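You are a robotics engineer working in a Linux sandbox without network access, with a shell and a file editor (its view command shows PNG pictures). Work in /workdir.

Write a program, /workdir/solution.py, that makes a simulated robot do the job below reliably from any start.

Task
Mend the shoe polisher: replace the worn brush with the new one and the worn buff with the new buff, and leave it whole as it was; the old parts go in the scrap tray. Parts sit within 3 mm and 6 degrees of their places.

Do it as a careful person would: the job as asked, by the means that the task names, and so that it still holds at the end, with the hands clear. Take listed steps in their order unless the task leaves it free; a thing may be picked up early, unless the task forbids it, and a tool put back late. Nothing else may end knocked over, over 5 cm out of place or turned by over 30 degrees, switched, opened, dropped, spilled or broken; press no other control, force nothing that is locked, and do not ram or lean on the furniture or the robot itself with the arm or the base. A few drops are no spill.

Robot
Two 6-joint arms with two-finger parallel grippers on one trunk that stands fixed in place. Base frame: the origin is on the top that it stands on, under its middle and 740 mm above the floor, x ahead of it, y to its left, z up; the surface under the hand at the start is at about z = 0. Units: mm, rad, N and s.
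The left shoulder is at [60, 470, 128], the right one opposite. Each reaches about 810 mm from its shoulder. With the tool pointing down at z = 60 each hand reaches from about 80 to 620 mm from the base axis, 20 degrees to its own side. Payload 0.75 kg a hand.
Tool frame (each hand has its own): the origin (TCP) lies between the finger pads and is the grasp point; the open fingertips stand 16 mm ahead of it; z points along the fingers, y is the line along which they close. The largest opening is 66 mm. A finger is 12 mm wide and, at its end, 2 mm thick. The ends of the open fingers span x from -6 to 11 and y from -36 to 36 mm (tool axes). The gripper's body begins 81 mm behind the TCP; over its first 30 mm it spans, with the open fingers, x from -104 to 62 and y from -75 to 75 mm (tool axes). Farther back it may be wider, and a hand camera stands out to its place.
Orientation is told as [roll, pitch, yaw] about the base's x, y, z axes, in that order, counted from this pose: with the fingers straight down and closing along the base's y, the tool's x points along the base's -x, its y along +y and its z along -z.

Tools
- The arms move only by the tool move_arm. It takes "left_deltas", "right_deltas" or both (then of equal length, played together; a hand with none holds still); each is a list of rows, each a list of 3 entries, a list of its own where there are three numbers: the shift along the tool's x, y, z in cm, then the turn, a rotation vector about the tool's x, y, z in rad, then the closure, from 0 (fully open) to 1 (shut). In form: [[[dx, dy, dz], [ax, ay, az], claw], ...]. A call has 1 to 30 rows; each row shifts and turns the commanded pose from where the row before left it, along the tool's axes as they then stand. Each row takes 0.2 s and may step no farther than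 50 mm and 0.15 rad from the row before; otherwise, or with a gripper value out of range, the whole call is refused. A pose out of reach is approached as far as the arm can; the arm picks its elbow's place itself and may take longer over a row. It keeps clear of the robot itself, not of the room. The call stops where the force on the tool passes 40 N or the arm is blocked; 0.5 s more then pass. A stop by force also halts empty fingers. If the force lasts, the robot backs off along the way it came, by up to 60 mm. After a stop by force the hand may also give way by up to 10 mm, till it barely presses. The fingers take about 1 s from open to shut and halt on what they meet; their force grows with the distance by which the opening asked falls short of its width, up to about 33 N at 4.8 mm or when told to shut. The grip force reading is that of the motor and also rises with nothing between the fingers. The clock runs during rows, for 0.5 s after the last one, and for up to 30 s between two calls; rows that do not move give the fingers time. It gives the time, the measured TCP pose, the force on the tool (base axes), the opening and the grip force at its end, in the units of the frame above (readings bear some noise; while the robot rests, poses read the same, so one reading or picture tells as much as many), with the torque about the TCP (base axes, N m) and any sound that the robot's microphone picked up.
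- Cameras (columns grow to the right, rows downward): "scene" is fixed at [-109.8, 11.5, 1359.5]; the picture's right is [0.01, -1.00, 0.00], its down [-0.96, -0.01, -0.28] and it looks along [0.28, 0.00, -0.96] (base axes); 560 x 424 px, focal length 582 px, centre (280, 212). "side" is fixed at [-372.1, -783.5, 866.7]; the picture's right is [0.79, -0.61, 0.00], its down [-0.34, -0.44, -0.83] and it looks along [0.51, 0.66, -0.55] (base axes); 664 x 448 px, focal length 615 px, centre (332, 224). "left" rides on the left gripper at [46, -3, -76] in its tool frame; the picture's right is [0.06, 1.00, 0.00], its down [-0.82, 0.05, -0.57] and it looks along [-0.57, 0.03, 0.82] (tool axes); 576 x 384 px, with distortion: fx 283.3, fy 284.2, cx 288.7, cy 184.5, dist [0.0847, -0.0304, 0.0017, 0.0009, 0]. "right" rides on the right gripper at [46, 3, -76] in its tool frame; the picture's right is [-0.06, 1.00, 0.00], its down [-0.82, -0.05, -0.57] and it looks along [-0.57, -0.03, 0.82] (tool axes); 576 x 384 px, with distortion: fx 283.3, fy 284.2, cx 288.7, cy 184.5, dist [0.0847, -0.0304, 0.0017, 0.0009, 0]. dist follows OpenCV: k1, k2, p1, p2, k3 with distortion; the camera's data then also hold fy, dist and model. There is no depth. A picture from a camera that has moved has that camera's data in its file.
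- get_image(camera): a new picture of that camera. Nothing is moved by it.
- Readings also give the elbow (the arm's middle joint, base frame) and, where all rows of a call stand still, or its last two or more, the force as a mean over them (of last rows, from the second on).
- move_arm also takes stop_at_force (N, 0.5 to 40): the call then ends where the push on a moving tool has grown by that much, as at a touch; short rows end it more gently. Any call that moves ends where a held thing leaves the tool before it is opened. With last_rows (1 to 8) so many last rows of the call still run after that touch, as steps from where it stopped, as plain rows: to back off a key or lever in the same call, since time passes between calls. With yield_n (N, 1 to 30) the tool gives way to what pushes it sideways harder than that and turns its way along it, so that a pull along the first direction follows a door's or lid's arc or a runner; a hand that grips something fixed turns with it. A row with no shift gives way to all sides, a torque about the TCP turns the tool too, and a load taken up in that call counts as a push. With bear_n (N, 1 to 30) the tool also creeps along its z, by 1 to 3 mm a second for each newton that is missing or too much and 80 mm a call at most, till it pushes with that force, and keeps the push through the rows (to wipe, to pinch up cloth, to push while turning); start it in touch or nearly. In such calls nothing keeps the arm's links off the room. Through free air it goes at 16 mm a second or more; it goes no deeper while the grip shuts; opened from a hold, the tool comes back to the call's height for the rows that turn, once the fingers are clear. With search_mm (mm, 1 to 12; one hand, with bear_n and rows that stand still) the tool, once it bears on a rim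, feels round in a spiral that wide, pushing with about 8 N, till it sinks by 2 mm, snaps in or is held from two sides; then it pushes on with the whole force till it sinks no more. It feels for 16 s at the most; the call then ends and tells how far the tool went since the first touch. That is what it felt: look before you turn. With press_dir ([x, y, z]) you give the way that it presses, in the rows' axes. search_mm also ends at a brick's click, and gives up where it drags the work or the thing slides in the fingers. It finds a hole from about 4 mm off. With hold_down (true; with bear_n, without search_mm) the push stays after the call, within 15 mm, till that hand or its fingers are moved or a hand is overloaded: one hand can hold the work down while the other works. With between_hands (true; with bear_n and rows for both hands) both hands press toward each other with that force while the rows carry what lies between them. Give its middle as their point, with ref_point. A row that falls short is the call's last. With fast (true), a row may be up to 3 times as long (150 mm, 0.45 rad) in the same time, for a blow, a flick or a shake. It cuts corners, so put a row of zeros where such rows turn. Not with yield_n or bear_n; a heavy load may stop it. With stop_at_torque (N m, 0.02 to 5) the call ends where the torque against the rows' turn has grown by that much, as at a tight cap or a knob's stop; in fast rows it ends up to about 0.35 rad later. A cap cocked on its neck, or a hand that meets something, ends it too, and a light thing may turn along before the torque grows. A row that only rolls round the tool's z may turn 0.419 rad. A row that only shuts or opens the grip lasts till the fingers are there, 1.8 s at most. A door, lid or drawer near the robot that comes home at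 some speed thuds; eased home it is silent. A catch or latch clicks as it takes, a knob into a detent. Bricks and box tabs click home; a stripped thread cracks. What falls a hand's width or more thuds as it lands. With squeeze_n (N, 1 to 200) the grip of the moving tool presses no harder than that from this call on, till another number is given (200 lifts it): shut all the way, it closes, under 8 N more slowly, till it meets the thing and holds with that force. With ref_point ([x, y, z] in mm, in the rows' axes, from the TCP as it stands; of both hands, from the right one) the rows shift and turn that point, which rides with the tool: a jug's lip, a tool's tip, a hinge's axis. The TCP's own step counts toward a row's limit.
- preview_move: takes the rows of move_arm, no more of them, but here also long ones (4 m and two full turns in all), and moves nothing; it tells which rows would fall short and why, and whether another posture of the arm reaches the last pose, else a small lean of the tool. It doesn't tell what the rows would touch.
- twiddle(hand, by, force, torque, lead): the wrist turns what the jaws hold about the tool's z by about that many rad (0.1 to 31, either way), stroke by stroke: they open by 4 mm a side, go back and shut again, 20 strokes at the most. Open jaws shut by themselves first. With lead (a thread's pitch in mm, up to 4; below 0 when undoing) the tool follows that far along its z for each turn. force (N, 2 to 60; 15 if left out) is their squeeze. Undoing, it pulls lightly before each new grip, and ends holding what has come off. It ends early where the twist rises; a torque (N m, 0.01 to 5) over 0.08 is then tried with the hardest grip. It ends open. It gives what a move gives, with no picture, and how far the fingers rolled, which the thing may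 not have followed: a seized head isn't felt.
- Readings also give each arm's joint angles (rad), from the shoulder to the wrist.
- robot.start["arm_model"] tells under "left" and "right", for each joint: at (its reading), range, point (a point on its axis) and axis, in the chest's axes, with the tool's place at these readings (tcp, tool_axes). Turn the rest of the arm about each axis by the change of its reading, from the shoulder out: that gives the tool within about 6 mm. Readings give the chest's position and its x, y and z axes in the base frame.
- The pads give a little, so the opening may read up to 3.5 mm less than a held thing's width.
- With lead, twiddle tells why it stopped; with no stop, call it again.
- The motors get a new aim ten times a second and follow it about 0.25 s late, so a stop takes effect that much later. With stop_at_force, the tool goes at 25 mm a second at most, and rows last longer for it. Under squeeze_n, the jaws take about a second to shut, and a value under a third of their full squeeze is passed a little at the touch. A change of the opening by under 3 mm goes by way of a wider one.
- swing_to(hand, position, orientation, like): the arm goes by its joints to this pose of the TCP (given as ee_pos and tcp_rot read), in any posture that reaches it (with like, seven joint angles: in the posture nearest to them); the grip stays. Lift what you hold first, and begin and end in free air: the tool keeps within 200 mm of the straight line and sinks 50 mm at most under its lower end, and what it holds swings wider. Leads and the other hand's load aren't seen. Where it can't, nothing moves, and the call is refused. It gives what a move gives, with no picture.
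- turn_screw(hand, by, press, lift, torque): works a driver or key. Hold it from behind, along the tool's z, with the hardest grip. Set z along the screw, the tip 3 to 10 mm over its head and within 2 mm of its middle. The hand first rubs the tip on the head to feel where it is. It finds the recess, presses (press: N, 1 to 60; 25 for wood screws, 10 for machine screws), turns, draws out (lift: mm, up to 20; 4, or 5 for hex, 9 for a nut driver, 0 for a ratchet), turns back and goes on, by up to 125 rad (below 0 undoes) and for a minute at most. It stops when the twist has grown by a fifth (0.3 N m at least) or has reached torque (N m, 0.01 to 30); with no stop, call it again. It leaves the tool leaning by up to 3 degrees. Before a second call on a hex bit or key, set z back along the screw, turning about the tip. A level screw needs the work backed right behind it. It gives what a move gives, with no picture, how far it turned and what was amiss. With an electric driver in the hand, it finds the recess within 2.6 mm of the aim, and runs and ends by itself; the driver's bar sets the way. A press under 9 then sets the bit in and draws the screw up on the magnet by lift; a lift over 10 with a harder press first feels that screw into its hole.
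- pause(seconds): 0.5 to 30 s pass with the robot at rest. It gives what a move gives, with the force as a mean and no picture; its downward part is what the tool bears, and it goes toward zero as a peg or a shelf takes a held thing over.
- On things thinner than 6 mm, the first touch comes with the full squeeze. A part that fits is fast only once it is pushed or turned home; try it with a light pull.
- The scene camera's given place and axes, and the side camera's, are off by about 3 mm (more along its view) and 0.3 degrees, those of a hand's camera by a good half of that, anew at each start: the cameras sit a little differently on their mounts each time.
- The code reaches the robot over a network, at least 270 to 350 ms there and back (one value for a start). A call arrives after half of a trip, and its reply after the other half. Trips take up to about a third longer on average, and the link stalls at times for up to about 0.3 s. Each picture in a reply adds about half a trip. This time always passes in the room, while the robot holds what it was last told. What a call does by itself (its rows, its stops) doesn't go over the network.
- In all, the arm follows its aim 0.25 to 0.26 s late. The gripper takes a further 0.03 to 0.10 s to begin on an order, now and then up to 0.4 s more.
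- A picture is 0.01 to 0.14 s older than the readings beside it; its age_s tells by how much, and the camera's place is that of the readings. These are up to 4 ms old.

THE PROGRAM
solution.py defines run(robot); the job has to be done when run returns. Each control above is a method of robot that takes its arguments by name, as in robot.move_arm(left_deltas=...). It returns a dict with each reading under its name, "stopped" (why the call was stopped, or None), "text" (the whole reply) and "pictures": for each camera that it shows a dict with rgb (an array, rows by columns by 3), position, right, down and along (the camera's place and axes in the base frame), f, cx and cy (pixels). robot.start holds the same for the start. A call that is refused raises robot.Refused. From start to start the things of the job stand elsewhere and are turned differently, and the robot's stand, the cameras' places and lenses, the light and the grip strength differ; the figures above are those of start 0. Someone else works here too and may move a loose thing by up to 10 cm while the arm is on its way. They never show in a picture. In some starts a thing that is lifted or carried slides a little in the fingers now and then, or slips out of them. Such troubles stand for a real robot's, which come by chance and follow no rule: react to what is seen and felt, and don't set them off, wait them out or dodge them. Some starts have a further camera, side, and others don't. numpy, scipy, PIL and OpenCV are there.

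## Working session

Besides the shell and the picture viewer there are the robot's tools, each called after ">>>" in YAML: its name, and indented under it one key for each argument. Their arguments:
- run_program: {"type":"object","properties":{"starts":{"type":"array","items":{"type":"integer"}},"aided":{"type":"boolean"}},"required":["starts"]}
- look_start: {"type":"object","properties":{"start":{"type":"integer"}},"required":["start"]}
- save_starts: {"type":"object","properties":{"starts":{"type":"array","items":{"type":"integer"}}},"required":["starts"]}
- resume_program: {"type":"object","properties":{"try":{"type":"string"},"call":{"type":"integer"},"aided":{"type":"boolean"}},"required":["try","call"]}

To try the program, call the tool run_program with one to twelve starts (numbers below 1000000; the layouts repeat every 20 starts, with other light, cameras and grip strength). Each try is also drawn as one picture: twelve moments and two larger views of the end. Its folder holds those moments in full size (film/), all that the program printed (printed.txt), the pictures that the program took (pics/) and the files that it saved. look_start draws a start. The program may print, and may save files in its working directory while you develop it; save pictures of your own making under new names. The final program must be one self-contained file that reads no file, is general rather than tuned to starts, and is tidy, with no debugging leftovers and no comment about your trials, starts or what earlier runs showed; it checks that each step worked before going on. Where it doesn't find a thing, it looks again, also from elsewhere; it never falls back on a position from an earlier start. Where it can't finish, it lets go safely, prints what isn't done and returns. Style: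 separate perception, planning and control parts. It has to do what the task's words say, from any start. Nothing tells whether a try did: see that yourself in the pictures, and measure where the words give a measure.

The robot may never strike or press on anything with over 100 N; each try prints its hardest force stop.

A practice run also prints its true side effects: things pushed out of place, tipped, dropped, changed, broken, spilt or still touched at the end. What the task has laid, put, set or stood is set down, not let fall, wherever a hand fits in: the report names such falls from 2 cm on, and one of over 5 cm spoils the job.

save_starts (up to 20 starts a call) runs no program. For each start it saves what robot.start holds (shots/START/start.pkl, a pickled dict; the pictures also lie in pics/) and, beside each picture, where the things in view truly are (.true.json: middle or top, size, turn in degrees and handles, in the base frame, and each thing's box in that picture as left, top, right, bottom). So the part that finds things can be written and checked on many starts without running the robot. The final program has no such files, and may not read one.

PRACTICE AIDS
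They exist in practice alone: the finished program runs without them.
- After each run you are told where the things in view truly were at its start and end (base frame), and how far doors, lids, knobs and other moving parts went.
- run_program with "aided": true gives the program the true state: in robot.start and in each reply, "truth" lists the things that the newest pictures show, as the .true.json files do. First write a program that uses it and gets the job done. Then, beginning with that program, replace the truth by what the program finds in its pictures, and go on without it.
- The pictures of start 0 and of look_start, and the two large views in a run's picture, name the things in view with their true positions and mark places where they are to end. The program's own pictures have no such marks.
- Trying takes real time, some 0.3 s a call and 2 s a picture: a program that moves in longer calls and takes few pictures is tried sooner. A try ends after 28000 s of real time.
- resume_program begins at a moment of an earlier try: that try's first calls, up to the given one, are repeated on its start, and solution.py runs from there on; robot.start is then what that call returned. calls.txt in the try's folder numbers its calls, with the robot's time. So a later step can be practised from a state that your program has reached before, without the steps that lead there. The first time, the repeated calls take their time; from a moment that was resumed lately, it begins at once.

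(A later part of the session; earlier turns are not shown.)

View /workdir/runs/031_start50/film.png

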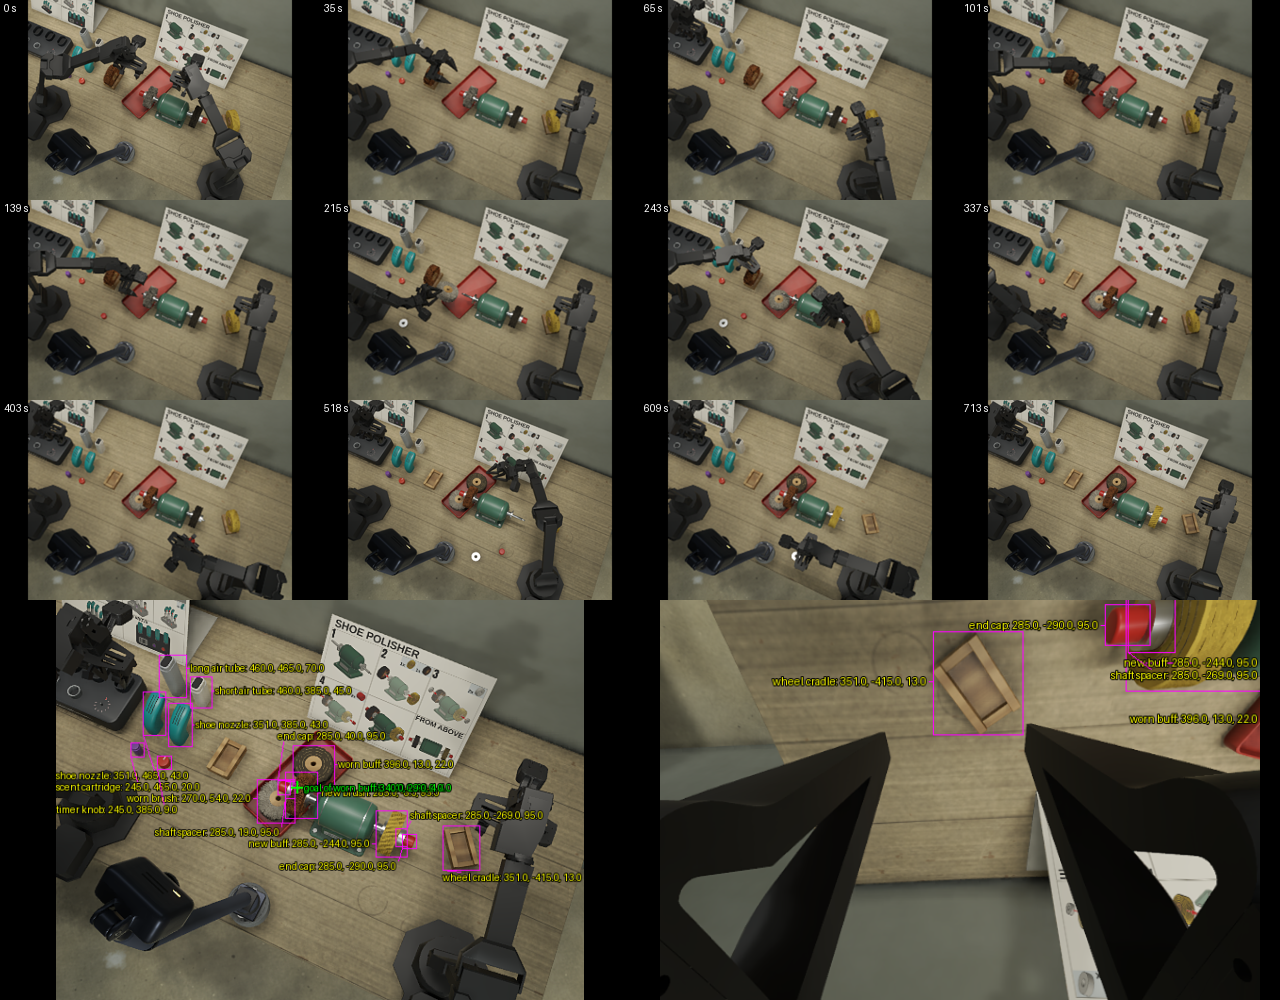

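>>> run_program:
  starts: [731210,48552,905114,266371,512918,83455,640096,177783,359247,821609,94001,478164]
  aided: false

```text
start 731210: the program ran to its end; ended at 685 s after 320 calls; force stops 0; side effects: none; picture: runs/032_start731210/film.png
truly, at the start (base frame, mm): new brush middle [324.0, 235.0, 63.0], turned -3.0 degrees; shaft spacer middle [285.0, 20.0, 95.0], turned 90.0 degrees; new buff middle [351.0, -415.0, 63.0], turned 34.0 degrees; shaft spacer middle [285.0, -270.0, 95.0], turned -90.0 degrees; end cap middle [285.0, 40.0, 95.0], turned 90.0 degrees; end cap middle [285.0, -290.0, 95.0], turned 90.0 degrees; worn brush middle [285.0, -6.0, 95.0], turned 90.0 degrees; worn buff middle [285.0, -244.0, 95.0], turned -90.0 degrees; scrap tray top [339.0, 28.0, 4.0], turned -19.0 degrees; long air tube middle [460.0, 465.0, 70.0], turned -90.0 degrees; shoe nozzle middle [351.0, 465.0, 43.0], turned -90.0 degrees; shoe nozzle middle [351.0, 385.0, 43.0], turned -90.0 degrees; short air tube middle [460.0, 385.0, 45.0], turned -90.0 degrees; scent cartridge middle [245.0, 465.0, 20.0], turned -90.0 degrees; timer knob middle [245.0, 385.0, 9.0], turned -90.0 degrees; shoe dryer base middle [350.0, 695.0, 38.0], turned -90.0 degrees
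truly, at the end (base frame, mm): new brush middle [285.0, -6.0, 95.0], turned 0.0 degrees; shaft spacer middle [285.0, 19.0, 95.0], turned 0.0 degrees; new buff middle [285.0, -244.0, 95.0], turned 180.0 degrees; shaft spacer middle [285.0, -269.0, 95.0], turned -180.0 degrees; end cap middle [285.0, 40.0, 95.0], turned 180.0 degrees; end cap middle [285.0, -290.0, 95.0], turned 0.0 degrees; worn brush middle [276.0, 37.0, 22.0], turned 155.0 degrees; worn buff middle [393.0, 9.0, 22.0], turned 118.0 degrees; scrap tray top [341.0, 26.0, 4.0], turned -18.0 degrees; shoe nozzle middle [351.0, 465.0, 43.0], turned -90.0 degrees; shoe nozzle middle [351.0, 385.0, 43.0], turned -90.0 degrees; scent cartridge middle [245.0, 465.0, 20.0], turned -90.0 degrees; long air tube middle [460.0, 465.0, 70.0], turned -90.0 degrees; timer knob middle [245.0, 385.0, 9.0], turned -90.0 degrees; wheel cradle middle [351.0, -415.0, 13.0], turned -56.0 degrees; short air tube middle [460.0, 385.0, 45.0], turned -90.0 degrees

start 48552: the program ran to its end; ended at 664 s after 297 calls; force stops 0; side effects: none; picture: runs/032_start48552/film.png
truly, at the start (base frame, mm): new brush middle [468.0, 196.0, 63.0], turned -25.0 degrees; shaft spacer middle [285.0, 20.0, 95.0], turned 90.0 degrees; new buff middle [332.0, -442.0, 63.0], turned 25.0 degrees; shaft spacer middle [285.0, -270.0, 95.0], turned -90.0 degrees; end cap middle [285.0, 40.0, 95.0], turned 90.0 degrees; end cap middle [285.0, -290.0, 95.0], turned 90.0 degrees; worn brush middle [285.0, -6.0, 95.0], turned 90.0 degrees; worn buff middle [285.0, -244.0, 95.0], turned -90.0 degrees; scrap tray top [455.0, -125.0, 4.0], turned -90.0 degrees; shoe nozzle middle [351.0, 465.0, 43.0], turned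 -90.0 degrees; shoe nozzle middle [351.0, 385.0, 43.0], turned -90.0 degrees; long air tube middle [460.0, 465.0, 70.0], turned -90.0 degrees; scent cartridge middle [245.0, 465.0, 20.0], turned -90.0 degrees; timer knob middle [245.0, 385.0, 9.0], turned -90.0 degrees; wheel cradle middle [332.0, -442.0, 13.0], turned -65.0 degrees; short air tube middle [460.0, 385.0, 45.0], turned -90.0 degrees
truly, at the end (base frame, mm): new brush middle [285.0, -6.0, 95.0], turned 0.0 degrees; shaft spacer middle [285.0, 19.0, 95.0], turned 0.0 degrees; new buff middle [285.0, -244.0, 95.0], turned 180.0 degrees; shaft spacer middle [285.0, -269.0, 95.0], turned -180.0 degrees; end cap middle [285.0, 40.0, 95.0], turned 180.0 degrees; end cap middle [285.0, -290.0, 95.0], turned 0.0 degrees; worn brush middle [458.0, -53.0, 22.0], turned 76.0 degrees; worn buff middle [458.0, -199.0, 22.0], turned 67.0 degrees; scrap tray top [455.0, -125.0, 4.0], turned -90.0 degrees; shoe nozzle middle [351.0, 465.0, 43.0], turned -90.0 degrees; shoe nozzle middle [351.0, 385.0, 43.0], turned -90.0 degrees; long air tube middle [460.0, 465.0, 70.0], turned -90.0 degrees; scent cartridge middle [245.0, 465.0, 20.0], turned -90.0 degrees; wheel cradle middle [332.0, -442.0, 13.0], turned -65.0 degrees; timer knob middle [245.0, 385.0, 9.0], turned -90.0 degrees; short air tube middle [460.0, 385.0, 45.0], turned -90.0 degrees

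start 905114: the program ran to its end; ended at 4 s after 1 calls; force stops 0; side effects: none; picture: runs/032_start905114/film.png
truly, at the start (base frame, mm): new brush middle [398.0, 375.0, 63.0], turned -35.0 degrees; shaft spacer middle [285.0, 170.0, 95.0], turned 90.0 degrees; new buff middle [323.0, -285.0, 63.0], turned -7.0 degrees; shaft spacer middle [285.0, -120.0, 95.0], turned -90.0 degrees; end cap middle [285.0, 190.0, 95.0], turned 90.0 degrees; end cap middle [285.0, -140.0, 95.0], turned 90.0 degrees; worn brush middle [285.0, 144.0, 95.0], turned 90.0 degrees; worn buff middle [285.0, -94.0, 95.0], turned -90.0 degrees; scrap tray top [425.0, 75.0, 4.0], turned 97.0 degrees; scrap tray middle [425.0, 75.0, 15.0], turned 97.0 degrees; wheel cradle middle [398.0, 375.0, 13.0], turned -125.0 degrees; wheel cradle middle [323.0, -285.0, 13.0], turned -97.0 degrees; leaflet middle [638.0, 54.0, 133.0], turned -88.0 degrees; shoe nozzle middle [351.0, 535.0, 43.0], turned -90.0 degrees; timer knob middle [245.0, 535.0, 9.0], turned -90.0 degrees
truly, at the end (base frame, mm): new brush middle [398.0, 375.0, 63.0], turned -35.0 degrees; shaft spacer middle [285.0, 170.0, 95.0], turned 90.0 degrees; new buff middle [323.0, -285.0, 63.0], turned -7.0 degrees; shaft spacer middle [285.0, -120.0, 95.0], turned -90.0 degrees; end cap middle [285.0, 190.0, 95.0], turned 90.0 degrees; end cap middle [285.0, -140.0, 95.0], turned 90.0 degrees; worn brush middle [285.0, 144.0, 95.0], turned 90.0 degrees; worn buff middle [285.0, -94.0, 95.0], turned -90.0 degrees; scrap tray top [425.0, 75.0, 4.0], turned 97.0 degrees; shoe nozzle middle [351.0, 535.0, 43.0], turned -90.0 degrees; shoe nozzle middle [351.0, 615.0, 43.0], turned -90.0 degrees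; timer knob middle [245.0, 535.0, 9.0], turned -90.0 degrees; wheel cradle middle [398.0, 375.0, 13.0], turned -125.0 degrees; short air tube middle [460.0, 535.0, 45.0], turned -90.0 degrees; scrap tray middle [425.0, 75.0, 15.0], turned 97.0 degrees; long air tube middle [460.0, 615.0, 70.0], turned -90.0 degrees
Not done: replacing the brush and replacing the buff, because there is no free route.
The right hand is not yet clear: there is no free route.
The right hand is not yet clear: there is no free route.
The right hand is not yet clear: there is no free route.

start 266371: the program ran to its end; ended at 665 s after 305 calls; force stops 0; side effects: none; picture: runs/032_start266371/film.png
truly, at the start (base frame, mm): new brush middle [191.0, 312.0, 63.0], turned -34.0 degrees; shaft spacer middle [185.0, 170.0, 95.0], turned 90.0 degrees; new buff middle [215.0, -196.0, 63.0], turned -1.0 degrees; shaft spacer middle [185.0, -120.0, 95.0], turned -90.0 degrees; end cap middle [185.0, 190.0, 95.0], turned 90.0 degrees; end cap middle [185.0, -140.0, 95.0], turned 90.0 degrees; worn brush middle [185.0, 144.0, 95.0], turned 90.0 degrees; worn buff middle [185.0, -94.0, 95.0], turned -90.0 degrees; scrap tray top [329.0, 73.0, 4.0], turned 82.0 degrees; wheel cradle middle [191.0, 312.0, 13.0], turned -124.0 degrees; scrap tray middle [329.0, 73.0, 15.0], turned 82.0 degrees; leaflet middle [541.0, 103.0, 133.0], turned -90.0 degrees; shoe nozzle middle [251.0, 535.0, 43.0], turned -90.0 degrees; short air tube middle [360.0, 535.0, 45.0], turned -90.0 degrees; wheel cradle middle [215.0, -196.0, 13.0], turned -91.0 degrees; timer knob middle [145.0, 535.0, 9.0], turned -90.0 degrees
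truly, at the end (base frame, mm): new brush middle [185.0, 144.0, 95.0], turned 0.0 degrees; shaft spacer middle [185.0, 170.0, 95.0], turned 0.0 degrees; new buff middle [185.0, -94.0, 95.0], turned -180.0 degrees; shaft spacer middle [185.0, -119.0, 95.0], turned 0.0 degrees; end cap middle [185.0, 190.0, 95.0], turned 180.0 degrees; end cap middle [185.0, -140.0, 95.0], turned 0.0 degrees; worn brush middle [338.0, 149.0, 22.0], turned 84.0 degrees; worn buff middle [318.0, -1.0, 22.0], turned 81.0 degrees; scrap tray top [329.0, 73.0, 4.0], turned 82.0 degrees; shoe nozzle middle [251.0, 535.0, 43.0], turned -90.0 degrees; short air tube middle [360.0, 535.0, 45.0], turned -90.0 degrees; long air tube middle [360.0, 615.0, 70.0], turned -90.0 degrees; shoe nozzle middle [251.0, 615.0, 43.0], turned -90.0 degrees; wheel cradle middle [191.0, 312.0, 13.0], turned -124.0 degrees; timer knob middle [145.0, 535.0, 9.0], turned -90.0 degrees; scent cartridge middle [145.0, 615.0, 20.0], turned -90.0 degrees

start 512918: the program ran to its end; ended at 682 s after 318 calls; force stops 0; side effects: none; picture: runs/032_start512918/film.png
truly, at the start (base frame, mm): new brush middle [258.0, 146.0, 63.0], turned 2.0 degrees; shaft spacer middle [235.0, 70.0, 95.0], turned 90.0 degrees; new buff middle [295.0, -421.0, 63.0], turned -4.0 degrees; shaft spacer middle [235.0, -220.0, 95.0], turned -90.0 degrees; end cap middle [235.0, 90.0, 95.0], turned 90.0 degrees; end cap middle [235.0, -240.0, 95.0], turned 90.0 degrees; worn brush middle [235.0, 44.0, 95.0], turned 90.0 degrees; worn buff middle [235.0, -194.0, 95.0], turned -90.0 degrees; scrap tray top [405.0, -75.0, 4.0], turned -90.0 degrees; long air tube middle [410.0, 515.0, 70.0], turned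 -90.0 degrees; short air tube middle [410.0, 435.0, 45.0], turned -90.0 degrees; shoe nozzle middle [301.0, 435.0, 43.0], turned -90.0 degrees; shoe nozzle middle [301.0, 515.0, 43.0], turned -90.0 degrees; scrap tray middle [405.0, -75.0, 15.0], turned -90.0 degrees; scent cartridge middle [195.0, 515.0, 20.0], turned -90.0 degrees; timer knob middle [195.0, 435.0, 9.0], turned -90.0 degrees
truly, at the end (base frame, mm): new brush middle [235.0, 44.0, 95.0], turned 0.0 degrees; shaft spacer middle [235.0, 69.0, 95.0], turned 180.0 degrees; new buff middle [235.0, -194.0, 95.0], turned 180.0 degrees; shaft spacer middle [235.0, -220.0, 95.0], turned 180.0 degrees; end cap middle [235.0, 90.0, 95.0], turned 180.0 degrees; end cap middle [235.0, -240.0, 95.0], turned 0.0 degrees; worn brush middle [409.0, 0.0, 22.0], turned 90.0 degrees; worn buff middle [406.0, -141.0, 22.0], turned 89.0 degrees; scrap tray top [405.0, -75.0, 4.0], turned -90.0 degrees; shoe nozzle middle [301.0, 435.0, 43.0], turned -90.0 degrees; shoe nozzle middle [301.0, 515.0, 43.0], turned -90.0 degrees; long air tube middle [410.0, 515.0, 70.0], turned -90.0 degrees; short air tube middle [410.0, 435.0, 45.0], turned -90.0 degrees; wheel cradle middle [295.0, -421.0, 13.0], turned -94.0 degrees; scent cartridge middle [195.0, 515.0, 20.0], turned -90.0 degrees; timer knob middle [195.0, 435.0, 9.0], turned -90.0 degrees

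start 83455: the program ran to its end; ended at 680 s after 311 calls; force stops 0; side effects: none; picture: runs/032_start83455/film.png
truly, at the start (base frame, mm): new brush middle [363.0, 271.0, 63.0], turned -9.0 degrees; shaft spacer middle [285.0, 120.0, 95.0], turned 90.0 degrees; new buff middle [279.0, -252.0, 63.0], turned 15.0 degrees; shaft spacer middle [285.0, -170.0, 95.0], turned -90.0 degrees; end cap middle [285.0, 140.0, 95.0], turned 90.0 degrees; end cap middle [285.0, -190.0, 95.0], turned 90.0 degrees; worn brush middle [285.0, 94.0, 95.0], turned 90.0 degrees; worn buff middle [285.0, -144.0, 95.0], turned -90.0 degrees; scrap tray top [433.0, 54.0, 4.0], turned -83.0 degrees; wheel cradle middle [279.0, -252.0, 13.0], turned -75.0 degrees; wheel cradle middle [363.0, 271.0, 13.0], turned -99.0 degrees; scrap tray middle [433.0, 54.0, 15.0], turned -83.0 degrees; leaflet middle [632.0, -6.0, 133.0], turned -91.0 degrees; shoe nozzle middle [351.0, 485.0, 43.0], turned -90.0 degrees
truly, at the end (base frame, mm): new brush middle [285.0, 94.0, 95.0], turned 0.0 degrees; shaft spacer middle [285.0, 119.0, 95.0], turned 0.0 degrees; new buff middle [285.0, -144.0, 95.0], turned 180.0 degrees; shaft spacer middle [285.0, -170.0, 95.0], turned 0.0 degrees; end cap middle [285.0, 140.0, 95.0], turned 180.0 degrees; end cap middle [285.0, -190.0, 95.0], turned 0.0 degrees; worn brush middle [444.0, -7.0, 22.0], turned 97.0 degrees; worn buff middle [429.0, 115.0, 22.0], turned 97.0 degrees; scrap tray top [433.0, 54.0, 4.0], turned -83.0 degrees; shoe nozzle middle [351.0, 485.0, 43.0], turned -90.0 degrees; shoe nozzle middle [351.0, 565.0, 43.0], turned -90.0 degrees; timer knob middle [245.0, 485.0, 9.0], turned -90.0 degrees; scent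 cartridge middle [245.0, 565.0, 20.0], turned -90.0 degrees; short air tube middle [460.0, 485.0, 45.0], turned -90.0 degrees; long air tube middle [460.0, 565.0, 70.0], turned -90.0 degrees; wheel cradle middle [280.0, -283.0, 13.0], turned -75.0 degrees

start 640096: the program ran to its end; ended at 652 s after 315 calls; force stops 0; side effects: none; picture: runs/032_start640096/film.png
truly, at the start (base frame, mm): new brush middle [398.0, 387.0, 63.0], turned 23.0 degrees; shaft spacer middle [285.0, 170.0, 95.0], turned 90.0 degrees; new buff middle [311.0, -206.0, 63.0], turned 14.0 degrees; shaft spacer middle [285.0, -120.0, 95.0], turned -90.0 degrees; end cap middle [285.0, 190.0, 95.0], turned 90.0 degrees; end cap middle [285.0, -140.0, 95.0], turned 90.0 degrees; worn brush middle [285.0, 144.0, 95.0], turned 90.0 degrees; worn buff middle [285.0, -94.0, 95.0], turned -90.0 degrees; scrap tray top [455.0, 25.0, 4.0], turned -90.0 degrees; wheel cradle middle [311.0, -206.0, 13.0], turned -76.0 degrees; scrap tray middle [455.0, 25.0, 15.0], turned -90.0 degrees; wheel cradle middle [398.0, 387.0, 13.0], turned -67.0 degrees; leaflet middle [640.0, 27.0, 133.0], turned -92.0 degrees; shoe nozzle middle [351.0, 535.0, 43.0], turned -90.0 degrees
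truly, at the end (base frame, mm): new brush middle [285.0, 144.0, 95.0], turned 0.0 degrees; shaft spacer middle [285.0, 170.0, 95.0], turned -179.0 degrees; new buff middle [285.0, -94.0, 95.0], turned 180.0 degrees; shaft spacer middle [285.0, -119.0, 95.0], turned 0.0 degrees; end cap middle [285.0, 190.0, 95.0], turned -2.0 degrees; end cap middle [285.0, -140.0, 95.0], turned 0.0 degrees; worn brush middle [457.0, 92.0, 22.0], turned 90.0 degrees; worn buff middle [457.0, -39.0, 22.0], turned 91.0 degrees; scrap tray top [455.0, 25.0, 4.0], turned -90.0 degrees; shoe nozzle middle [351.0, 535.0, 43.0], turned -90.0 degrees; timer knob middle [245.0, 535.0, 9.0], turned -90.0 degrees; shoe nozzle middle [351.0, 615.0, 43.0], turned -90.0 degrees; wheel cradle middle [398.0, 386.0, 13.0], turned -67.0 degrees; short air tube middle [460.0, 535.0, 45.0], turned -90.0 degrees; scent cartridge middle [245.0, 615.0, 20.0], turned -90.0 degrees; long air tube middle [460.0, 615.0, 70.0], turned -90.0 degrees

start 177783: the program ran to its end; ended at 675 s after 307 calls; force stops 0; side effects: none; picture: runs/032_start177783/film.png
truly, at the start (base frame, mm): new brush middle [225.0, 252.0, 63.0], turned 40.0 degrees; shaft spacer middle [235.0, 70.0, 95.0], turned 90.0 degrees; new buff middle [315.0, -390.0, 63.0], turned 37.0 degrees; shaft spacer middle [235.0, -220.0, 95.0], turned -90.0 degrees; end cap middle [235.0, 90.0, 95.0], turned 90.0 degrees; end cap middle [235.0, -240.0, 95.0], turned 90.0 degrees; worn brush middle [235.0, 44.0, 95.0], turned 90.0 degrees; worn buff middle [235.0, -194.0, 95.0], turned -90.0 degrees; scrap tray top [405.0, -75.0, 4.0], turned -90.0 degrees; scrap tray middle [405.0, -75.0, 15.0], turned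 -90.0 degrees; wheel cradle middle [225.0, 252.0, 13.0], turned -50.0 degrees; wheel cradle middle [315.0, -390.0, 13.0], turned -53.0 degrees; leaflet middle [592.0, -72.0, 133.0], turned -91.0 degrees
truly, at the end (base frame, mm): new brush middle [235.0, 44.0, 95.0], turned 0.0 degrees; shaft spacer middle [235.0, 69.0, 95.0], turned 0.0 degrees; new buff middle [235.0, -194.0, 95.0], turned -180.0 degrees; shaft spacer middle [235.0, -219.0, 95.0], turned 1.0 degrees; end cap middle [235.0, 90.0, 95.0], turned 180.0 degrees; end cap middle [235.0, -240.0, 95.0], turned 178.0 degrees; worn brush middle [404.0, 2.0, 22.0], turned 92.0 degrees; worn buff middle [406.0, -136.0, 22.0], turned 91.0 degrees; scrap tray top [405.0, -75.0, 4.0], turned -90.0 degrees; shoe nozzle middle [301.0, 435.0, 43.0], turned -90.0 degrees; shoe nozzle middle [301.0, 515.0, 43.0], turned -90.0 degrees; long air tube middle [410.0, 515.0, 70.0], turned -90.0 degrees; short air tube middle [410.0, 435.0, 45.0], turned -90.0 degrees; wheel cradle middle [315.0, -390.0, 13.0], turned -53.0 degrees; scent cartridge middle [195.0, 515.0, 20.0], turned -90.0 degrees; timer knob middle [195.0, 435.0, 9.0], turned -90.0 degrees
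Trying again: the new brush slipped out of the fingers.

start 359247: the program ran to its end; ended at 668 s after 297 calls; force stops 0; side effects: none; picture: runs/032_start359247/film.png
truly, at the start (base frame, mm): new brush middle [316.0, 270.0, 63.0], turned -30.0 degrees; shaft spacer middle [285.0, 170.0, 95.0], turned 90.0 degrees; new buff middle [338.0, -319.0, 63.0], turned 21.0 degrees; shaft spacer middle [285.0, -120.0, 95.0], turned -90.0 degrees; end cap middle [285.0, 190.0, 95.0], turned 90.0 degrees; end cap middle [285.0, -140.0, 95.0], turned 90.0 degrees; worn brush middle [285.0, 144.0, 95.0], turned 90.0 degrees; worn buff middle [285.0, -94.0, 95.0], turned -90.0 degrees; scrap tray top [428.0, -59.0, 4.0], turned 83.0 degrees; wheel cradle middle [316.0, 270.0, 13.0], turned -120.0 degrees; scrap tray middle [428.0, -59.0, 15.0], turned 83.0 degrees; wheel cradle middle [338.0, -319.0, 13.0], turned -69.0 degrees; leaflet middle [634.0, 25.0, 133.0], turned -90.0 degrees
truly, at the end (base frame, mm): new brush middle [285.0, 144.0, 95.0], turned 180.0 degrees; shaft spacer middle [285.0, 169.0, 95.0], turned 180.0 degrees; new buff middle [285.0, -94.0, 95.0], turned 180.0 degrees; shaft spacer middle [285.0, -119.0, 95.0], turned 0.0 degrees; end cap middle [285.0, 190.0, 95.0], turned 180.0 degrees; end cap middle [285.0, -140.0, 95.0], turned 0.0 degrees; worn brush middle [433.0, 6.0, 22.0], turned 84.0 degrees; worn buff middle [417.0, -139.0, 22.0], turned 105.0 degrees; scrap tray top [428.0, -59.0, 4.0], turned 83.0 degrees; shoe nozzle middle [351.0, 535.0, 43.0], turned -90.0 degrees; shoe nozzle middle [351.0, 615.0, 43.0], turned -90.0 degrees; wheel cradle middle [338.0, -319.0, 13.0], turned -69.0 degrees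; timer knob middle [245.0, 535.0, 9.0], turned -90.0 degrees; short air tube middle [460.0, 535.0, 45.0], turned -90.0 degrees; wheel cradle middle [325.0, 285.0, 13.0], turned -123.0 degrees; long air tube middle [460.0, 615.0, 70.0], turned -90.0 degrees

start 821609: the program ran to its end; ended at 661 s after 309 calls; force stops 0; side effects: none; picture: runs/032_start821609/film.png
truly, at the start (base frame, mm): new brush middle [384.0, 216.0, 63.0], turned -26.0 degrees; shaft spacer middle [285.0, 20.0, 95.0], turned 90.0 degrees; new buff middle [480.0, -425.0, 63.0], turned -22.0 degrees; shaft spacer middle [285.0, -270.0, 95.0], turned -90.0 degrees; end cap middle [285.0, 40.0, 95.0], turned 90.0 degrees; end cap middle [285.0, -290.0, 95.0], turned 90.0 degrees; worn brush middle [285.0, -6.0, 95.0], turned 90.0 degrees; worn buff middle [285.0, -244.0, 95.0], turned -90.0 degrees; scrap tray top [455.0, -125.0, 4.0], turned -90.0 degrees; long air tube middle [460.0, 465.0, 70.0], turned -90.0 degrees; shoe nozzle middle [351.0, 465.0, 43.0], turned -90.0 degrees; shoe nozzle middle [351.0, 385.0, 43.0], turned -90.0 degrees; short air tube middle [460.0, 385.0, 45.0], turned -90.0 degrees; scent cartridge middle [245.0, 465.0, 20.0], turned -90.0 degrees; timer knob middle [245.0, 385.0, 9.0], turned -90.0 degrees; scrap tray middle [455.0, -125.0, 15.0], turned -90.0 degrees
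truly, at the end (base frame, mm): new brush middle [285.0, -6.0, 95.0], turned 180.0 degrees; shaft spacer middle [285.0, 20.0, 95.0], turned 0.0 degrees; new buff middle [285.0, -244.0, 95.0], turned 180.0 degrees; shaft spacer middle [285.0, -269.0, 95.0], turned 180.0 degrees; end cap middle [285.0, 40.0, 95.0], turned 180.0 degrees; end cap middle [285.0, -290.0, 95.0], turned 0.0 degrees; worn brush middle [458.0, -51.0, 22.0], turned 75.0 degrees; worn buff middle [456.0, -194.0, 22.0], turned 90.0 degrees; scrap tray top [455.0, -125.0, 4.0], turned -90.0 degrees; shoe nozzle middle [351.0, 465.0, 43.0], turned -90.0 degrees; shoe nozzle middle [351.0, 385.0, 43.0], turned -90.0 degrees; scent cartridge middle [245.0, 465.0, 20.0], turned -90.0 degrees; long air tube middle [460.0, 465.0, 70.0], turned -90.0 degrees; timer knob middle [245.0, 385.0, 9.0], turned -90.0 degrees; short air tube middle [460.0, 385.0, 45.0], turned -90.0 degrees; wheel cradle middle [480.0, -425.0, 13.0], turned -112.0 degrees

start 94001: the program ran to its end; ended at 640 s after 292 calls; force stops 0; side effects: none; picture: runs/032_start94001/film.png
truly, at the start (base frame, mm): new brush middle [387.0, 355.0, 63.0], turned -18.0 degrees; shaft spacer middle [285.0, 170.0, 95.0], turned 90.0 degrees; new buff middle [498.0, -277.0, 63.0], turned -14.0 degrees; shaft spacer middle [285.0, -120.0, 95.0], turned -90.0 degrees; end cap middle [285.0, 190.0, 95.0], turned 90.0 degrees; end cap middle [285.0, -140.0, 95.0], turned 90.0 degrees; worn brush middle [285.0, 144.0, 95.0], turned 90.0 degrees; worn buff middle [285.0, -94.0, 95.0], turned -90.0 degrees; scrap tray top [455.0, 25.0, 4.0], turned -90.0 degrees; wheel cradle middle [387.0, 355.0, 13.0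], turned -108.0 degrees; scrap tray middle [455.0, 25.0, 15.0], turned -90.0 degrees; leaflet middle [638.0, 62.0, 133.0], turned -90.0 degrees; wheel cradle middle [498.0, -277.0, 13.0], turned -104.0 degrees; shoe nozzle middle [351.0, 535.0, 43.0], turned -90.0 degrees
truly, at the end (base frame, mm): new brush middle [285.0, 144.0, 95.0], turned -180.0 degrees; shaft spacer middle [285.0, 169.0, 95.0], turned -180.0 degrees; new buff middle [285.0, -94.0, 95.0], turned 180.0 degrees; shaft spacer middle [285.0, -120.0, 95.0], turned 0.0 degrees; end cap middle [285.0, 190.0, 95.0], turned 0.0 degrees; end cap middle [285.0, -140.0, 95.0], turned 0.0 degrees; worn brush middle [455.0, 98.0, 22.0], turned 91.0 degrees; worn buff middle [458.0, -43.0, 22.0], turned 90.0 degrees; scrap tray top [455.0, 25.0, 4.0], turned -90.0 degrees; shoe nozzle middle [351.0, 535.0, 43.0], turned -90.0 degrees; timer knob middle [245.0, 535.0, 9.0], turned -90.0 degrees; wheel cradle middle [387.0, 355.0, 13.0], turned -108.0 degrees; short air tube middle [460.0, 535.0, 45.0], turned -90.0 degrees; long air tube middle [460.0, 615.0, 70.0], turned -90.0 degrees; scent cartridge middle [245.0, 615.0, 20.0], turned -90.0 degrees; wheel cradle middle [498.0, -277.0, 13.0], turned -104.0 degrees

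start 478164: the program ran to its end; ended at 632 s after 290 calls; force stops 0; side effects: none; picture: runs/032_start478164/film.png
truly, at the start (base frame, mm): new brush middle [397.0, 231.0, 63.0], turned 32.0 degrees; shaft spacer middle [235.0, 170.0, 95.0], turned 90.0 degrees; new buff middle [287.0, -319.0, 63.0], turned 7.0 degrees; shaft spacer middle [235.0, -120.0, 95.0], turned -90.0 degrees; end cap middle [235.0, 190.0, 95.0], turned 90.0 degrees; end cap middle [235.0, -140.0, 95.0], turned 90.0 degrees; worn brush middle [235.0, 144.0, 95.0], turned 90.0 degrees; worn buff middle [235.0, -94.0, 95.0], turned -90.0 degrees; scrap tray top [378.0, -55.0, 4.0], turned -99.0 degrees; scrap tray middle [378.0, -55.0, 15.0], turned -99.0 degrees; wheel cradle middle [397.0, 231.0, 13.0], turned -58.0 degrees; wheel cradle middle [287.0, -319.0, 13.0], turned -83.0 degrees; leaflet middle [586.0, 27.0, 133.0], turned -90.0 degrees
truly, at the end (base frame, mm): new brush middle [235.0, 144.0, 95.0], turned 0.0 degrees; shaft spacer middle [235.0, 171.0, 95.0], turned 0.0 degrees; new buff middle [235.0, -94.0, 95.0], turned 180.0 degrees; shaft spacer middle [235.0, -119.0, 95.0], turned 0.0 degrees; end cap middle [235.0, 190.0, 95.0], turned 180.0 degrees; end cap middle [235.0, -140.0, 95.0], turned 0.0 degrees; worn brush middle [389.0, 1.0, 22.0], turned 82.0 degrees; worn buff middle [365.0, -133.0, 22.0], turned 102.0 degrees; scrap tray top [378.0, -55.0, 4.0], turned -99.0 degrees; shoe nozzle middle [301.0, 535.0, 43.0], turned -90.0 degrees; short air tube middle [410.0, 535.0, 45.0], turned -90.0 degrees; shoe nozzle middle [301.0, 615.0, 43.0], turned -90.0 degrees; wheel cradle middle [287.0, -319.0, 13.0], turned -83.0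 degrees; long air tube middle [410.0, 615.0, 70.0], turned -90.0 degrees; timer knob middle [195.0, 535.0, 9.0], turned -90.0 degrees; scent cartridge middle [195.0, 615.0, 20.0], turned -90.0 degrees
```

```bash
cd /workdir && cp -r src /tmp/src032 && cat src/h_plan.py
```

```text
# =============================================================================
# Planning: the room
# =============================================================================
class Solid:
    """A box with three half sizes, or a drum with a radius and a half length."""

    def __init__(self, pose, half):
        self.pose, self.half = pose, np.asarray(half, float)

    def distances(self, points):
        local = np.abs(self.pose.local(points))
        if len(self.half) == 2:
            local = np.stack([np.hypot(local[..., 0], local[..., 1]), local[..., 2]], -1)
        over = local - self.half
        return np.linalg.norm(np.maximum(over, 0), axis=-1) + np.minimum(over.max(-1), 0)


def column(point, radius, height):
    return Solid(Pose([point[0], point[1], 0.0], np.eye(3)), [radius, height])


class Room:
    """What is known to stand where."""

    def __init__(self, shoulders):
        self.robot = [column([0, 0], 52, 125), Solid(Pose([-80, 0, 340], frame([-0.34, 0, 1])), [32, 260])]
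        for shoulder in shoulders:
            self.robot += [column(shoulder, 115, 22), column(shoulder, 72, 170)]
        self.polisher, self.tray, self.parts, self.clutter = None, None, [], None

    def solids(self, but=()):
        solids = list(self.robot)
        if self.polisher is not None:
            foot = self.polisher.moved(-UP * AXIS_HEIGHT)
            solids += [Solid(self.polisher, half) for half in ([51, 66], [36, 76], [24, 100.7], [16, PIN_TIP])]
            solids += [Solid(foot, [14, 61, 71]), Solid(foot, [70, 42, 58])]
        if self.tray is not None:
            for i, sign in itertools.product((1, 2), (-1, 1)):
                wall = np.where(np.arange(3) == i, 1.5, TRAY_HALF)
                solids.append(Solid(self.tray.moved(self.tray.R[:, i] * sign * (TRAY_HALF[i] - 1.5)), wall))
        for part in self.parts:
            if part not in but and not part.lost:
                solids.append(Solid(part.pose, [part.kind.radius, part.kind.half]))
            if part.cradle is not None:
                solids.append(Solid(part.cradle, [13, 50, 32]))
        return solids

    def note_clutter(self, points):
        """Keep those of the surveyed points that belong to no known thing."""
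        points = points[(points[:, 2] > 12) & (points[:, 2] < 300)]
        points = points[np.min([solid.distances(points) for solid in self.solids()], 0) > 22]
        if len(points) > 2:
            company = cKDTree(points).query(points, 3)[0][:, 2]
            self.clutter = cKDTree(points[company < 45]) if np.any(company < 45) else None

    def distances(self, points, but=()):
        """How far each point is from the nearest thing; the table does not count."""
        nearest = np.min([solid.distances(points) for solid in self.solids(but)], 0)
        if self.clutter is not None:
            nearest = np.minimum(nearest, self.clutter.query(points, distance_upper_bound=90)[0] - 12)
        return nearest

    def within_tray(self, points):
        """How far inside the tray's walls the outermost of the points is."""
        return np.min(TRAY_HALF[1:] - 3 - np.abs(self.tray.local(points)[..., 1:]))

    def floor(self, point):
        return TRAY_FLOOR if self.within_tray(point) > 0 else 0.0

    def screens(self, but=()):
        """The round things that can hide a part from a camera."""
        return [(BARE_POLISHER, self.polisher)] + [(part.kind.body, part.pose) for part in self.parts
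                                                   if part not in but and not part.lost]


# =============================================================================
# Planning: the hand
# =============================================================================
HAND_BODY = np.vstack([
    [[x, y, z] for x in np.linspace(-104, 62, 8) for y in np.linspace(-75, 75, 7) for z in (-81, -115)
     if z == -81 or abs(y) == 75 or x in (-104, 62)],
    box_corners((-104, -50), (-30, 0, 30), (-160,)), circle(45, -160, 8), circle(50, -215, 8)])
CAMERA_PLACE = np.array([46.0, 0.0, -76.0])
CAMERA_DIP = 0.607
"""The angle between the tool's z and its camera's line of sight."""
STANDOFF = 45.0
PARKING_LEANS = [(0, np.radians(40)), (150, np.radians(31))]
"""The cost of a lean of the tool at which a cap or spacer is stood on the table, and that lean."""


def finger_points(opening):
    return np.array([[x, side * (opening / 2 + y), z] for z, x0, x1, thick in FINGER_SECTIONS
                     for x in (x0, (x0 + x1) / 2, x1) for y in (0, thick) for side in (-1, 1)]) - UP


def leaning(away, pitch):
    """Tool axes that point against `away` and down by the pitch, with the camera on the low side."""
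    c, s = np.cos(pitch), np.sin(pitch)
    return frame(-away * c - UP * s, away * s - UP * c)


def looking(target, away, elevation, distance):
    """The tool pose from which the camera sees the target just beyond the fingertips."""
    R = leaning(away, elevation + CAMERA_DIP - 0.3)
    eye = target + distance * (away * np.cos(elevation) + UP * np.sin(elevation))
    return Pose(eye - R @ CAMERA_PLACE, R)


def hold_for(kind, slant):
    """The tool's pose in a part's frame, whose x points to the side from which the hand comes.

    A wheel is held by its faces, with the fingertips clear of the flange.  A cap or spacer is held
    by its rim, the tool slanted to its axis and the fingertips just short of its inner face.
    """
    if kind is WHEEL:
        return Pose([46, 0, 0], frame([-1, 0, 0], [0, 1, 0]))
    c, s = np.cos(slant), np.sin(slant)
    return Pose([16 * s - 6 * c - 2.5, 0, 16 * c + 6 * s + 1.5 - kind.half], frame([-s, 0, -c], [-c, 0, s]))


def holds_by_bore():
    """The tool's poses in the frame of a wheel that lies flat: one fingertip in its bore, one at its rim."""
    axes = [frame(-UP, [0, side, 0]) for side in (-1, 1)]
    return [Pose(np.array([31.5, 0, WHEEL.half + 13]) - 3 * R[:, 0], R) for R in axes]


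def regular(pose, tool):
    """A held part's pose, spun about its axis so that its x points to the hand."""
    return Pose(pose.p, frame(pose.axis, tool.along(-200).p - pose.p))


def both_ways(kind, pose):
    """A part's pose and, if its two ends are alike, the reversed one."""
    return [pose] if kind is CAP else [pose, pose.flipped()]


def wheel_layings(spot, away, by_bore):
    """The ways to leave a wheel on a spot: their cost, its pose, the shifts in and out, its pose at rest.

    Held by its faces, the wheel's lower edge is set down and the fingers slip out from under it;
    where there is no room for that, it is stood up.
    """
    flat = Pose(spot + UP * WHEEL.half, frame(UP, away))
    if by_bore:
        yield 0, flat, UP * 44, UP * 20, flat
        return
    for tilt_cost, tilt in ((0, 30), (40, 36), (90, 44), (600, 54)):
        c, s, _ = heading(np.radians(tilt))
        up_face, face = away * c + UP * s, UP * c - away * s
        wheel = Pose(spot + (up_face - away) * WHEEL.radius + face * WHEEL.half, frame(face, up_face))
        for cost, entry in ((0, UP * 44), (120, UP * 10 + up_face * 75)):
            yield cost + tilt_cost, wheel, entry, away * 38, flat
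    for roll in (0, 0.5):
        wheel = Pose(spot + UP * WHEEL.radius, frame(away)).spun(UP * roll)
        yield 2000, wheel, UP * 44, wheel.R[:, 0] * 38, wheel


def awkwardness(joints):
    """The cost of a posture with a stretched elbow or with a wrist that is straight or much turned."""
    _, _, elbow, twist, bend, roll = np.abs(joints)
    excess = np.maximum([1.0 - elbow, 0.6 - bend, bend - 1.3, roll - 2.3], 0)
    return 25 * twist + 20 * roll + excess @ [400, 600, 300, 900]


class Planner:
    """Chooses poses and routes for one arm."""

    def __init__(self, room, arm, other):
        self.room, self.arm, self.other, self.linkage = room, arm, other, arm.linkage
        self.chosen, self.shunned = None, []

    def posture(self, pose):
        """The elbow-up joint angles for a tool pose, or None if it is out of reach."""
        linkage = self.linkage
        joints = np.array([linkage.zero[0], 0.0, 1.9, 0.0, 1.2, 0.0])
        now, then = level(linkage.true_tool(joints).p - linkage.shoulder), level(pose.p - linkage.shoulder)
        joints[0] += turn_of(turn_between(now, then)) @ linkage.axes[0]
        axes = linkage.true_tool(joints).R
        joints = linkage.joints_for(Pose(pose.p, turn_between(axes[:, 2], pose.axis) @ axes), joints)
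        joints[5] += turn_of(pose.R @ linkage.true_tool(joints).R.T) @ linkage.unfold(joints)[2][5]
        joints = linkage.joints_for(pose, joints)
        if joints[4] < 0:
            joints = linkage.joints_for(pose, joints * [1, 1, 1, 1, -1, 1] + [0, 0, 0, np.pi, 0, np.pi])
        joints = (joints + np.pi) % (2 * np.pi) - np.pi
        return joints if self.reaches(joints, pose, 0.06) and joints[4] > 0.2 else None

    def within_limits(self, joints, margin):
        low, high = self.linkage.limits.T
        return np.all((joints > low + margin) & (joints < high - margin))

    def reaches(self, joints, pose, margin):
        miss = self.linkage.true_tool(joints).step_to(pose)
        return self.within_limits(joints, margin) and joints[2] > 0.4 and np.abs(miss).max() < 0.05

    def clearances(self, poses, opening, but=(), load=None):
        """For each tool pose, the room round the hand's body, and round the fingers with their load."""
        near = finger_points(opening)
        if load is not None:
            near = np.vstack([near, load])
        points = np.array([pose.apply(np.vstack([HAND_BODY, near])) for pose in poses])
        distances = self.room.distances(points, but)
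        others = cKDTree(self.other.pose.apply(np.vstack([HAND_BODY, finger_points(66)])))
        distances = np.minimum(distances, others.query(points, distance_upper_bound=90)[0] - 20)
        body = np.minimum(distances, points[..., 2])[:, :len(HAND_BODY)].min(1)
        return body, distances[:, len(HAND_BODY):].min(1), points[:, len(HAND_BODY):, 2].min(1)

    def choose(self, options, opening, but=(), load=None):
        """The best of (cost, tool poses, result) options; tight, awkward and shunned poses cost more."""
        least, best = np.inf, None
        for cost, poses, result in sorted(options, key=lambda option: option[0]):
            if cost >= least:
                break
            body, fingers, lowest = (values.min() for values in self.clearances(poses, opening, but, load))
            cost += 8 * max(25 - body, 0) + 15 * max(10 - fingers, 0)
            cost += sum(5 * max(40 - poses[0].apart(pose), 0) for pose in self.shunned)
            if body < 3 or fingers < -1.5 or lowest < -1.5 or cost >= least:
                continue
            postures = [self.posture(pose) for pose in (poses[0], poses[-1])]
            if all(joints is not None for joints in postures) and np.ptp(postures, axis=0).max() < 1.2:
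                cost += max(map(awkwardness, postures))
                if cost < least:
                    least, best, self.chosen = cost, result, poses[0]
        return best

    def shun(self):
        """Prefer other poses to the one last chosen, which did not work."""
        self.shunned += [self.chosen] if self.chosen else []

    def route(self, goal):
        """Joint angles up from where the hand is, across as low as there is room, and down to the goal."""
        arm, last = self.arm, self.posture(goal)
        if last is None:
            raise Mishap("a pose is out of reach")
        start, least, best = arm.pose, 1e4, None
        load = None if arm.held is None else arm.hold.apply(arm.held.kind.skin)
        low = min(start.p[2], goal.p[2])
        ways = itertools.product(np.arange(low, max(low, 330) + 1, 25), (0, -50, -110, 70))
        for cost, height, bulge in sorted((0.6 * height + abs(bulge), height, bulge) for height, bulge in ways):
            if cost >= least:
                break
            rise = self.line(start, arm.joints, start.moved(UP * max(height - start.p[2], 0)))
            fall = self.line(goal, last, goal.moved(UP * max(height - goal.p[2], 0)))
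            path = np.vstack([rise[:-1], self.swing(rise[-1], fall[-1], bulge), fall[-2::-1]])
            poses = [self.linkage.true_tool(joints) for joints in path]
            room = np.min(self.clearances(poses, arm.opening, [arm.held], load), 0)
            cost += np.sum(np.maximum(22 - room, 0) ** 2)
            blocked = np.any(room < min(4, room[0] - 1, room[-1] - 1))
            if cost < least and not blocked and self.within_limits(path, 0):
                least, best = cost, path[1:]
        if best is None:
            raise Mishap("there is no free route")
        return best

    def swing(self, first, last, bulge):
        """Joint angles from first to last, the tool bulging away from the shoulder by so much."""
        shares = np.linspace(0, 1, int(np.abs((last - first) * [18, 18, 14, 11, 11, 10]).max()) + 3)[:, None]
        middle = (first + last) / 2
        pose = self.linkage.true_tool(middle)
        aside = self.linkage.joints_for(pose.moved(level(pose.p - self.linkage.shoulder) * bulge), middle)
        return first + shares * (last - first) + np.sin(np.pi * shares) * (aside - middle)

    def line(self, start, joints, goal, step=25.0):
        """Joint angles along a straight line as far as the arm reaches, beginning with the given ones."""
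        span = start.step_to(goal)
        count = int(np.ceil(max(np.linalg.norm(span[:3]), 250 * np.linalg.norm(span[3:])) / step))
        path = [joints]
        for i in range(count):
            pose = start.towards(goal, (i + 1) / count)
            joints = self.linkage.joints_for(pose, path[-1])
            if not self.reaches(joints, pose, 0.02):
                break
            path.append(joints)

    def rest(self):
        """A pose in which the arm is out of the way and hides nothing."""
        return Pose([self.linkage.shoulder[0] + 230, 0.93 * self.linkage.shoulder[1], 320], TOOL_DOWN)

    def viewpoint(self, target, distance, elevation, away=None):
        """A pose for looking at the target, if possible from the given side."""
        away = level(self.linkage.shoulder - target if away is None else away)
        options = []
        for swing, more, rise in itertools.product(np.arange(-3, 3.1, 0.4) + 0.2, (0, 40, 90), (0, 0.2, -0.25, -0.5)):
            pose = looking(target, turn(UP * swing) @ away, elevation + rise, distance + more)
            options.append((150 * abs(swing) + more + 300 * abs(rise), [pose], pose))
        return self.choose([option for option in options if option[1][0].p[2] > 60], 66)

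    def survey_poses(self, end):
        """Varied poses round one end of the polisher, all well above it."""
        out = level(end.axis)
        front = np.cross(out, UP) * np.sign(np.cross(out, UP)[0])
        spots = [(0, 120, 320, -front, 90, 0), (120, 200, 230, -front, 90, 0), (30, 140, 215, -front, 60, 0),
                 (110, 140, 230, out, 40, 1), (0, 190, 205, -front, 90, 0), (-60, 220, 215, out - front, 72, 0),
                 (0, 215, 205, out, 60, 0), (10, 215, 215, out, 42, 0), (-90, 150, 215, out - 0.4 * front, 108, 0)]
        poses = []
        for ahead, outward, z, away, pitch, sideways in spots:
            R = leaning(unit(away), np.radians(pitch))
            place = end.p + front * ahead + out * outward + UP * (z - end.p[2])
            poses.append(Pose(place, frame(R[:, 2], -front) if sideways else R))
        return [pose for pose in poses if self.choose([(0, [pose], True)], 66)]

    def grasp(self, part, mounted):
        """The tool pose for taking a part where it is."""
        kind, pose, options = part.kind, part.pose, []
        if on_face(pose):
            upright = Pose(pose.p, frame(pose.axis * np.sign(pose.axis[2])))
            sides = [(0, upright.spun(UP * yaw)) for yaw in np.arange(16) * np.pi / 8]
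            slants = [(0, 40), (60, 30), (200, 20)]
        else:
            ways = [(0, pose)] if mounted and kind is not WHEEL else [(0, pose), (1000 * (kind is CAP), pose.flipped())]
            sides = [(cost + 200 * abs(roll), Pose(way.p, frame(way.axis)).spun(UP * roll))
                     for cost, way in ways for roll in (0, -0.25, 0.25, -0.5, 0.5, -0.85, 0.85)]
            slants = [(0, 60), (80, 70)]
        holds = [(cost, hold_for(kind, np.radians(slant))) for cost, slant in slants]
        if kind is WHEEL:
            holds = [(0, hold) for hold in holds_by_bore()] if on_face(pose) else holds[:1]
        for (side_cost, side), (hold_cost, hold) in itertools.product(sides, holds):
            tool = side * hold
            options.append((side_cost + hold_cost, [tool, tool.along(-STANDOFF)], tool))
        return self.choose(options, opening_for(part), [part])

    @staticmethod
    def grasp_like(part, planned, tool):
        """The planned grasp, moved to where the part has now been seen."""
        axis = part.pose.axis * np.sign(part.pose.axis @ planned.axis)
        return Pose(part.pose.p, turn_between(planned.axis, axis)) * Pose(tool.p - planned.p, tool.R)

    def offering(self):
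        """The tool pose that holds a wheel out high in the middle, with its rim toward the other hand."""
        hold, side = self.arm.hold, level(self.linkage.shoulder - self.other.linkage.shoulder)
        mine, theirs = unit(UP + 1.3 * side), unit(1.3 * UP - side)
        axes = frame(mine, -theirs) if on_face(hold) else frame(AHEAD, mine)
        tools = [way * hold.inverse() for x in (240, 300, 360) for way in both_ways(WHEEL, Pose([x, 0, 240], axes))]
        return self.choose([(0, [tool], tool) for tool in tools], 66, [self.arm.held], hold.apply(WHEEL.skin))

    def takeover(self, part):
        """The tool pose for taking a wheel from the other hand."""
        tools = [way.spun(UP * roll) * hold_for(WHEEL, 0)
                 for way in both_ways(WHEEL, part.pose) for roll in np.arange(24) * np.pi / 12]
        return self.choose([(0, [tool, tool.along(-STANDOFF)], tool) for tool in tools], 66, [part])

    def mounting(self, end):
        """The held part's hold and its pose at its seat, as seen by the hand that brings it there."""
        part, options = self.arm.held, []
        for hold, roll in itertools.product(both_ways(part.kind, self.arm.hold), (0, -0.25, 0.25, -0.5, 0.5)):
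            seat = end.pose.along(part.kind.seat).spun(UP * roll)
            before = seat.along(part.kind.short_of(PIN_TIP + 13))
            options.append((200 * abs(roll), [before * hold.inverse(), seat * hold.inverse()], (hold, seat)))
        return self.choose(options, opening_for(part), [part])

    def parking(self, near, bare):
        """The tool pose that sets the held part down on bare table, so that it can be taken again.

        A wheel held by its faces and a cap held by its open end are set on their rims, both ends in reach.
        """
        part, hold = self.arm.held, self.arm.hold
        kind = part.kind
        spots = np.array([near[0], near[1], 0.0]) + grid(260, 26)
        rims = spots[:, None] + circle(kind.radius + 12, 10)
        room = self.room.distances(rims, [part]).min(1)
        slant = angle_between(-UP, hold.axis)
        tips = [(cost, min(lean - slant, 0)) for cost, lean in PARKING_LEANS]
        if slant > np.pi / 2 or (kind is WHEEL and not on_face(hold)):
            tips = [(0, -np.pi / 2), (100, 0.12 - np.pi / 2)]
        options = []
        for spot, rim, free in zip(spots, rims, room):
            if free < 22 or spot[0] < 30 or not on_bench(spot) or self.room.floor(spot) > 0 or not bare(rim):
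                continue
            cost = 0.4 * np.linalg.norm(spot[:2] - near[:2]) + 3 * max(70 - free, 0)
            for (tip_cost, tip), yaw in itertools.product(tips, np.arange(12) * np.pi / 6):
                pose = Pose(spot, turn(UP * yaw) @ turn([0, tip, 0]))
                tool = pose.moved(UP * kind.depth_below(pose)) * hold.inverse()
                back = tool.along(-STANDOFF).moved(UP * 10)
                crowding = 2 * max(230 - np.linalg.norm(back.along(-160).p[:2]), 0)
                end_on = 0 if on_face(pose) else 300 * abs(pose.axis @ level(spot - self.linkage.shoulder))
                options.append((cost + tip_cost + crowding + end_on, [tool, back], tool))
        return self.choose(options, opening_for(part), [part])

    def scrapping(self, part, hold, halves):
        """The tool pose that sets a wheel into one of the tray's halves (-1 or 1).

        With it come the shift from which the wheel is brought in, the shift by which the fingers
        slip out, and the pose in which the wheel comes to rest.
        """
        room, options = self.room, []
        others = [other for other in room.parts if other is not part and other.pose.p[2] < 60]
        for half, slot, yaw in itertools.product(halves, range(46, 85, 6), np.arange(16) * np.pi / 8):
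            spot = room.tray.along(half * slot).p * [1, 1, 0] + UP * TRAY_FLOOR
            gap = min([np.linalg.norm((other.pose.p - spot)[:2]) - other.kind.radius for other in others] + [99])
            place_cost = 0.5 * np.linalg.norm(spot - self.linkage.shoulder) + 90 * abs(np.sin(yaw)) - 5 * slot
            place_cost += 30 * max(WHEEL.radius + 8 - gap, 0)
            layings = wheel_layings(spot, turn(UP * yaw) @ room.tray.axis, on_face(hold))
            for cost, wheel, entry, out, resting in layings:
                skin = np.vstack([wheel.apply(WHEEL.skin), resting.apply(WHEEL.skin)])
                inside = room.within_tray(skin[skin[:, 2] < 36])
                for way in both_ways(WHEEL, wheel) if inside > 2 else ():
                    tool = way * hold.inverse()
                    shifts = 0 * UP, out, out + UP * 40, entry / 2, entry + UP * 45, entry
                    options.append((place_cost + cost + 25 * max(9 - inside, 0),
                                    [tool.moved(shift) for shift in shifts], (tool, entry, out, resting)))
        return self.choose(options, 66, [part], hold.apply(WHEEL.skin))

    def way_making(self, end):
        """The least shift that takes the new wheel out of the way of the parts that come off."""
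        lane = Solid(end.pose.along(190), [60, 60, 38])
        rim = end.new.pose.apply(WHEEL.skin)
        for shift in grid(60, 4):
            if lane.distances(rim + shift).min() > 0 and self.room.distances(
                    rim[rim[:, 2] > 35] + shift, [end.new]).min() > 5:
                return shift
        return np.zeros(3)


def opening_for(part):
    """How wide the fingers are opened to go round a part."""
    return 61.0 if lies_flat(part) else part.kind.width + 20
```

>>> save_starts:
  starts: [905114]

```text
shots/905114: start.pkl, pics/000_scene.true.json, pics/000_right.true.json, pics/000_left.true.json, pics/000_side.true.json
```

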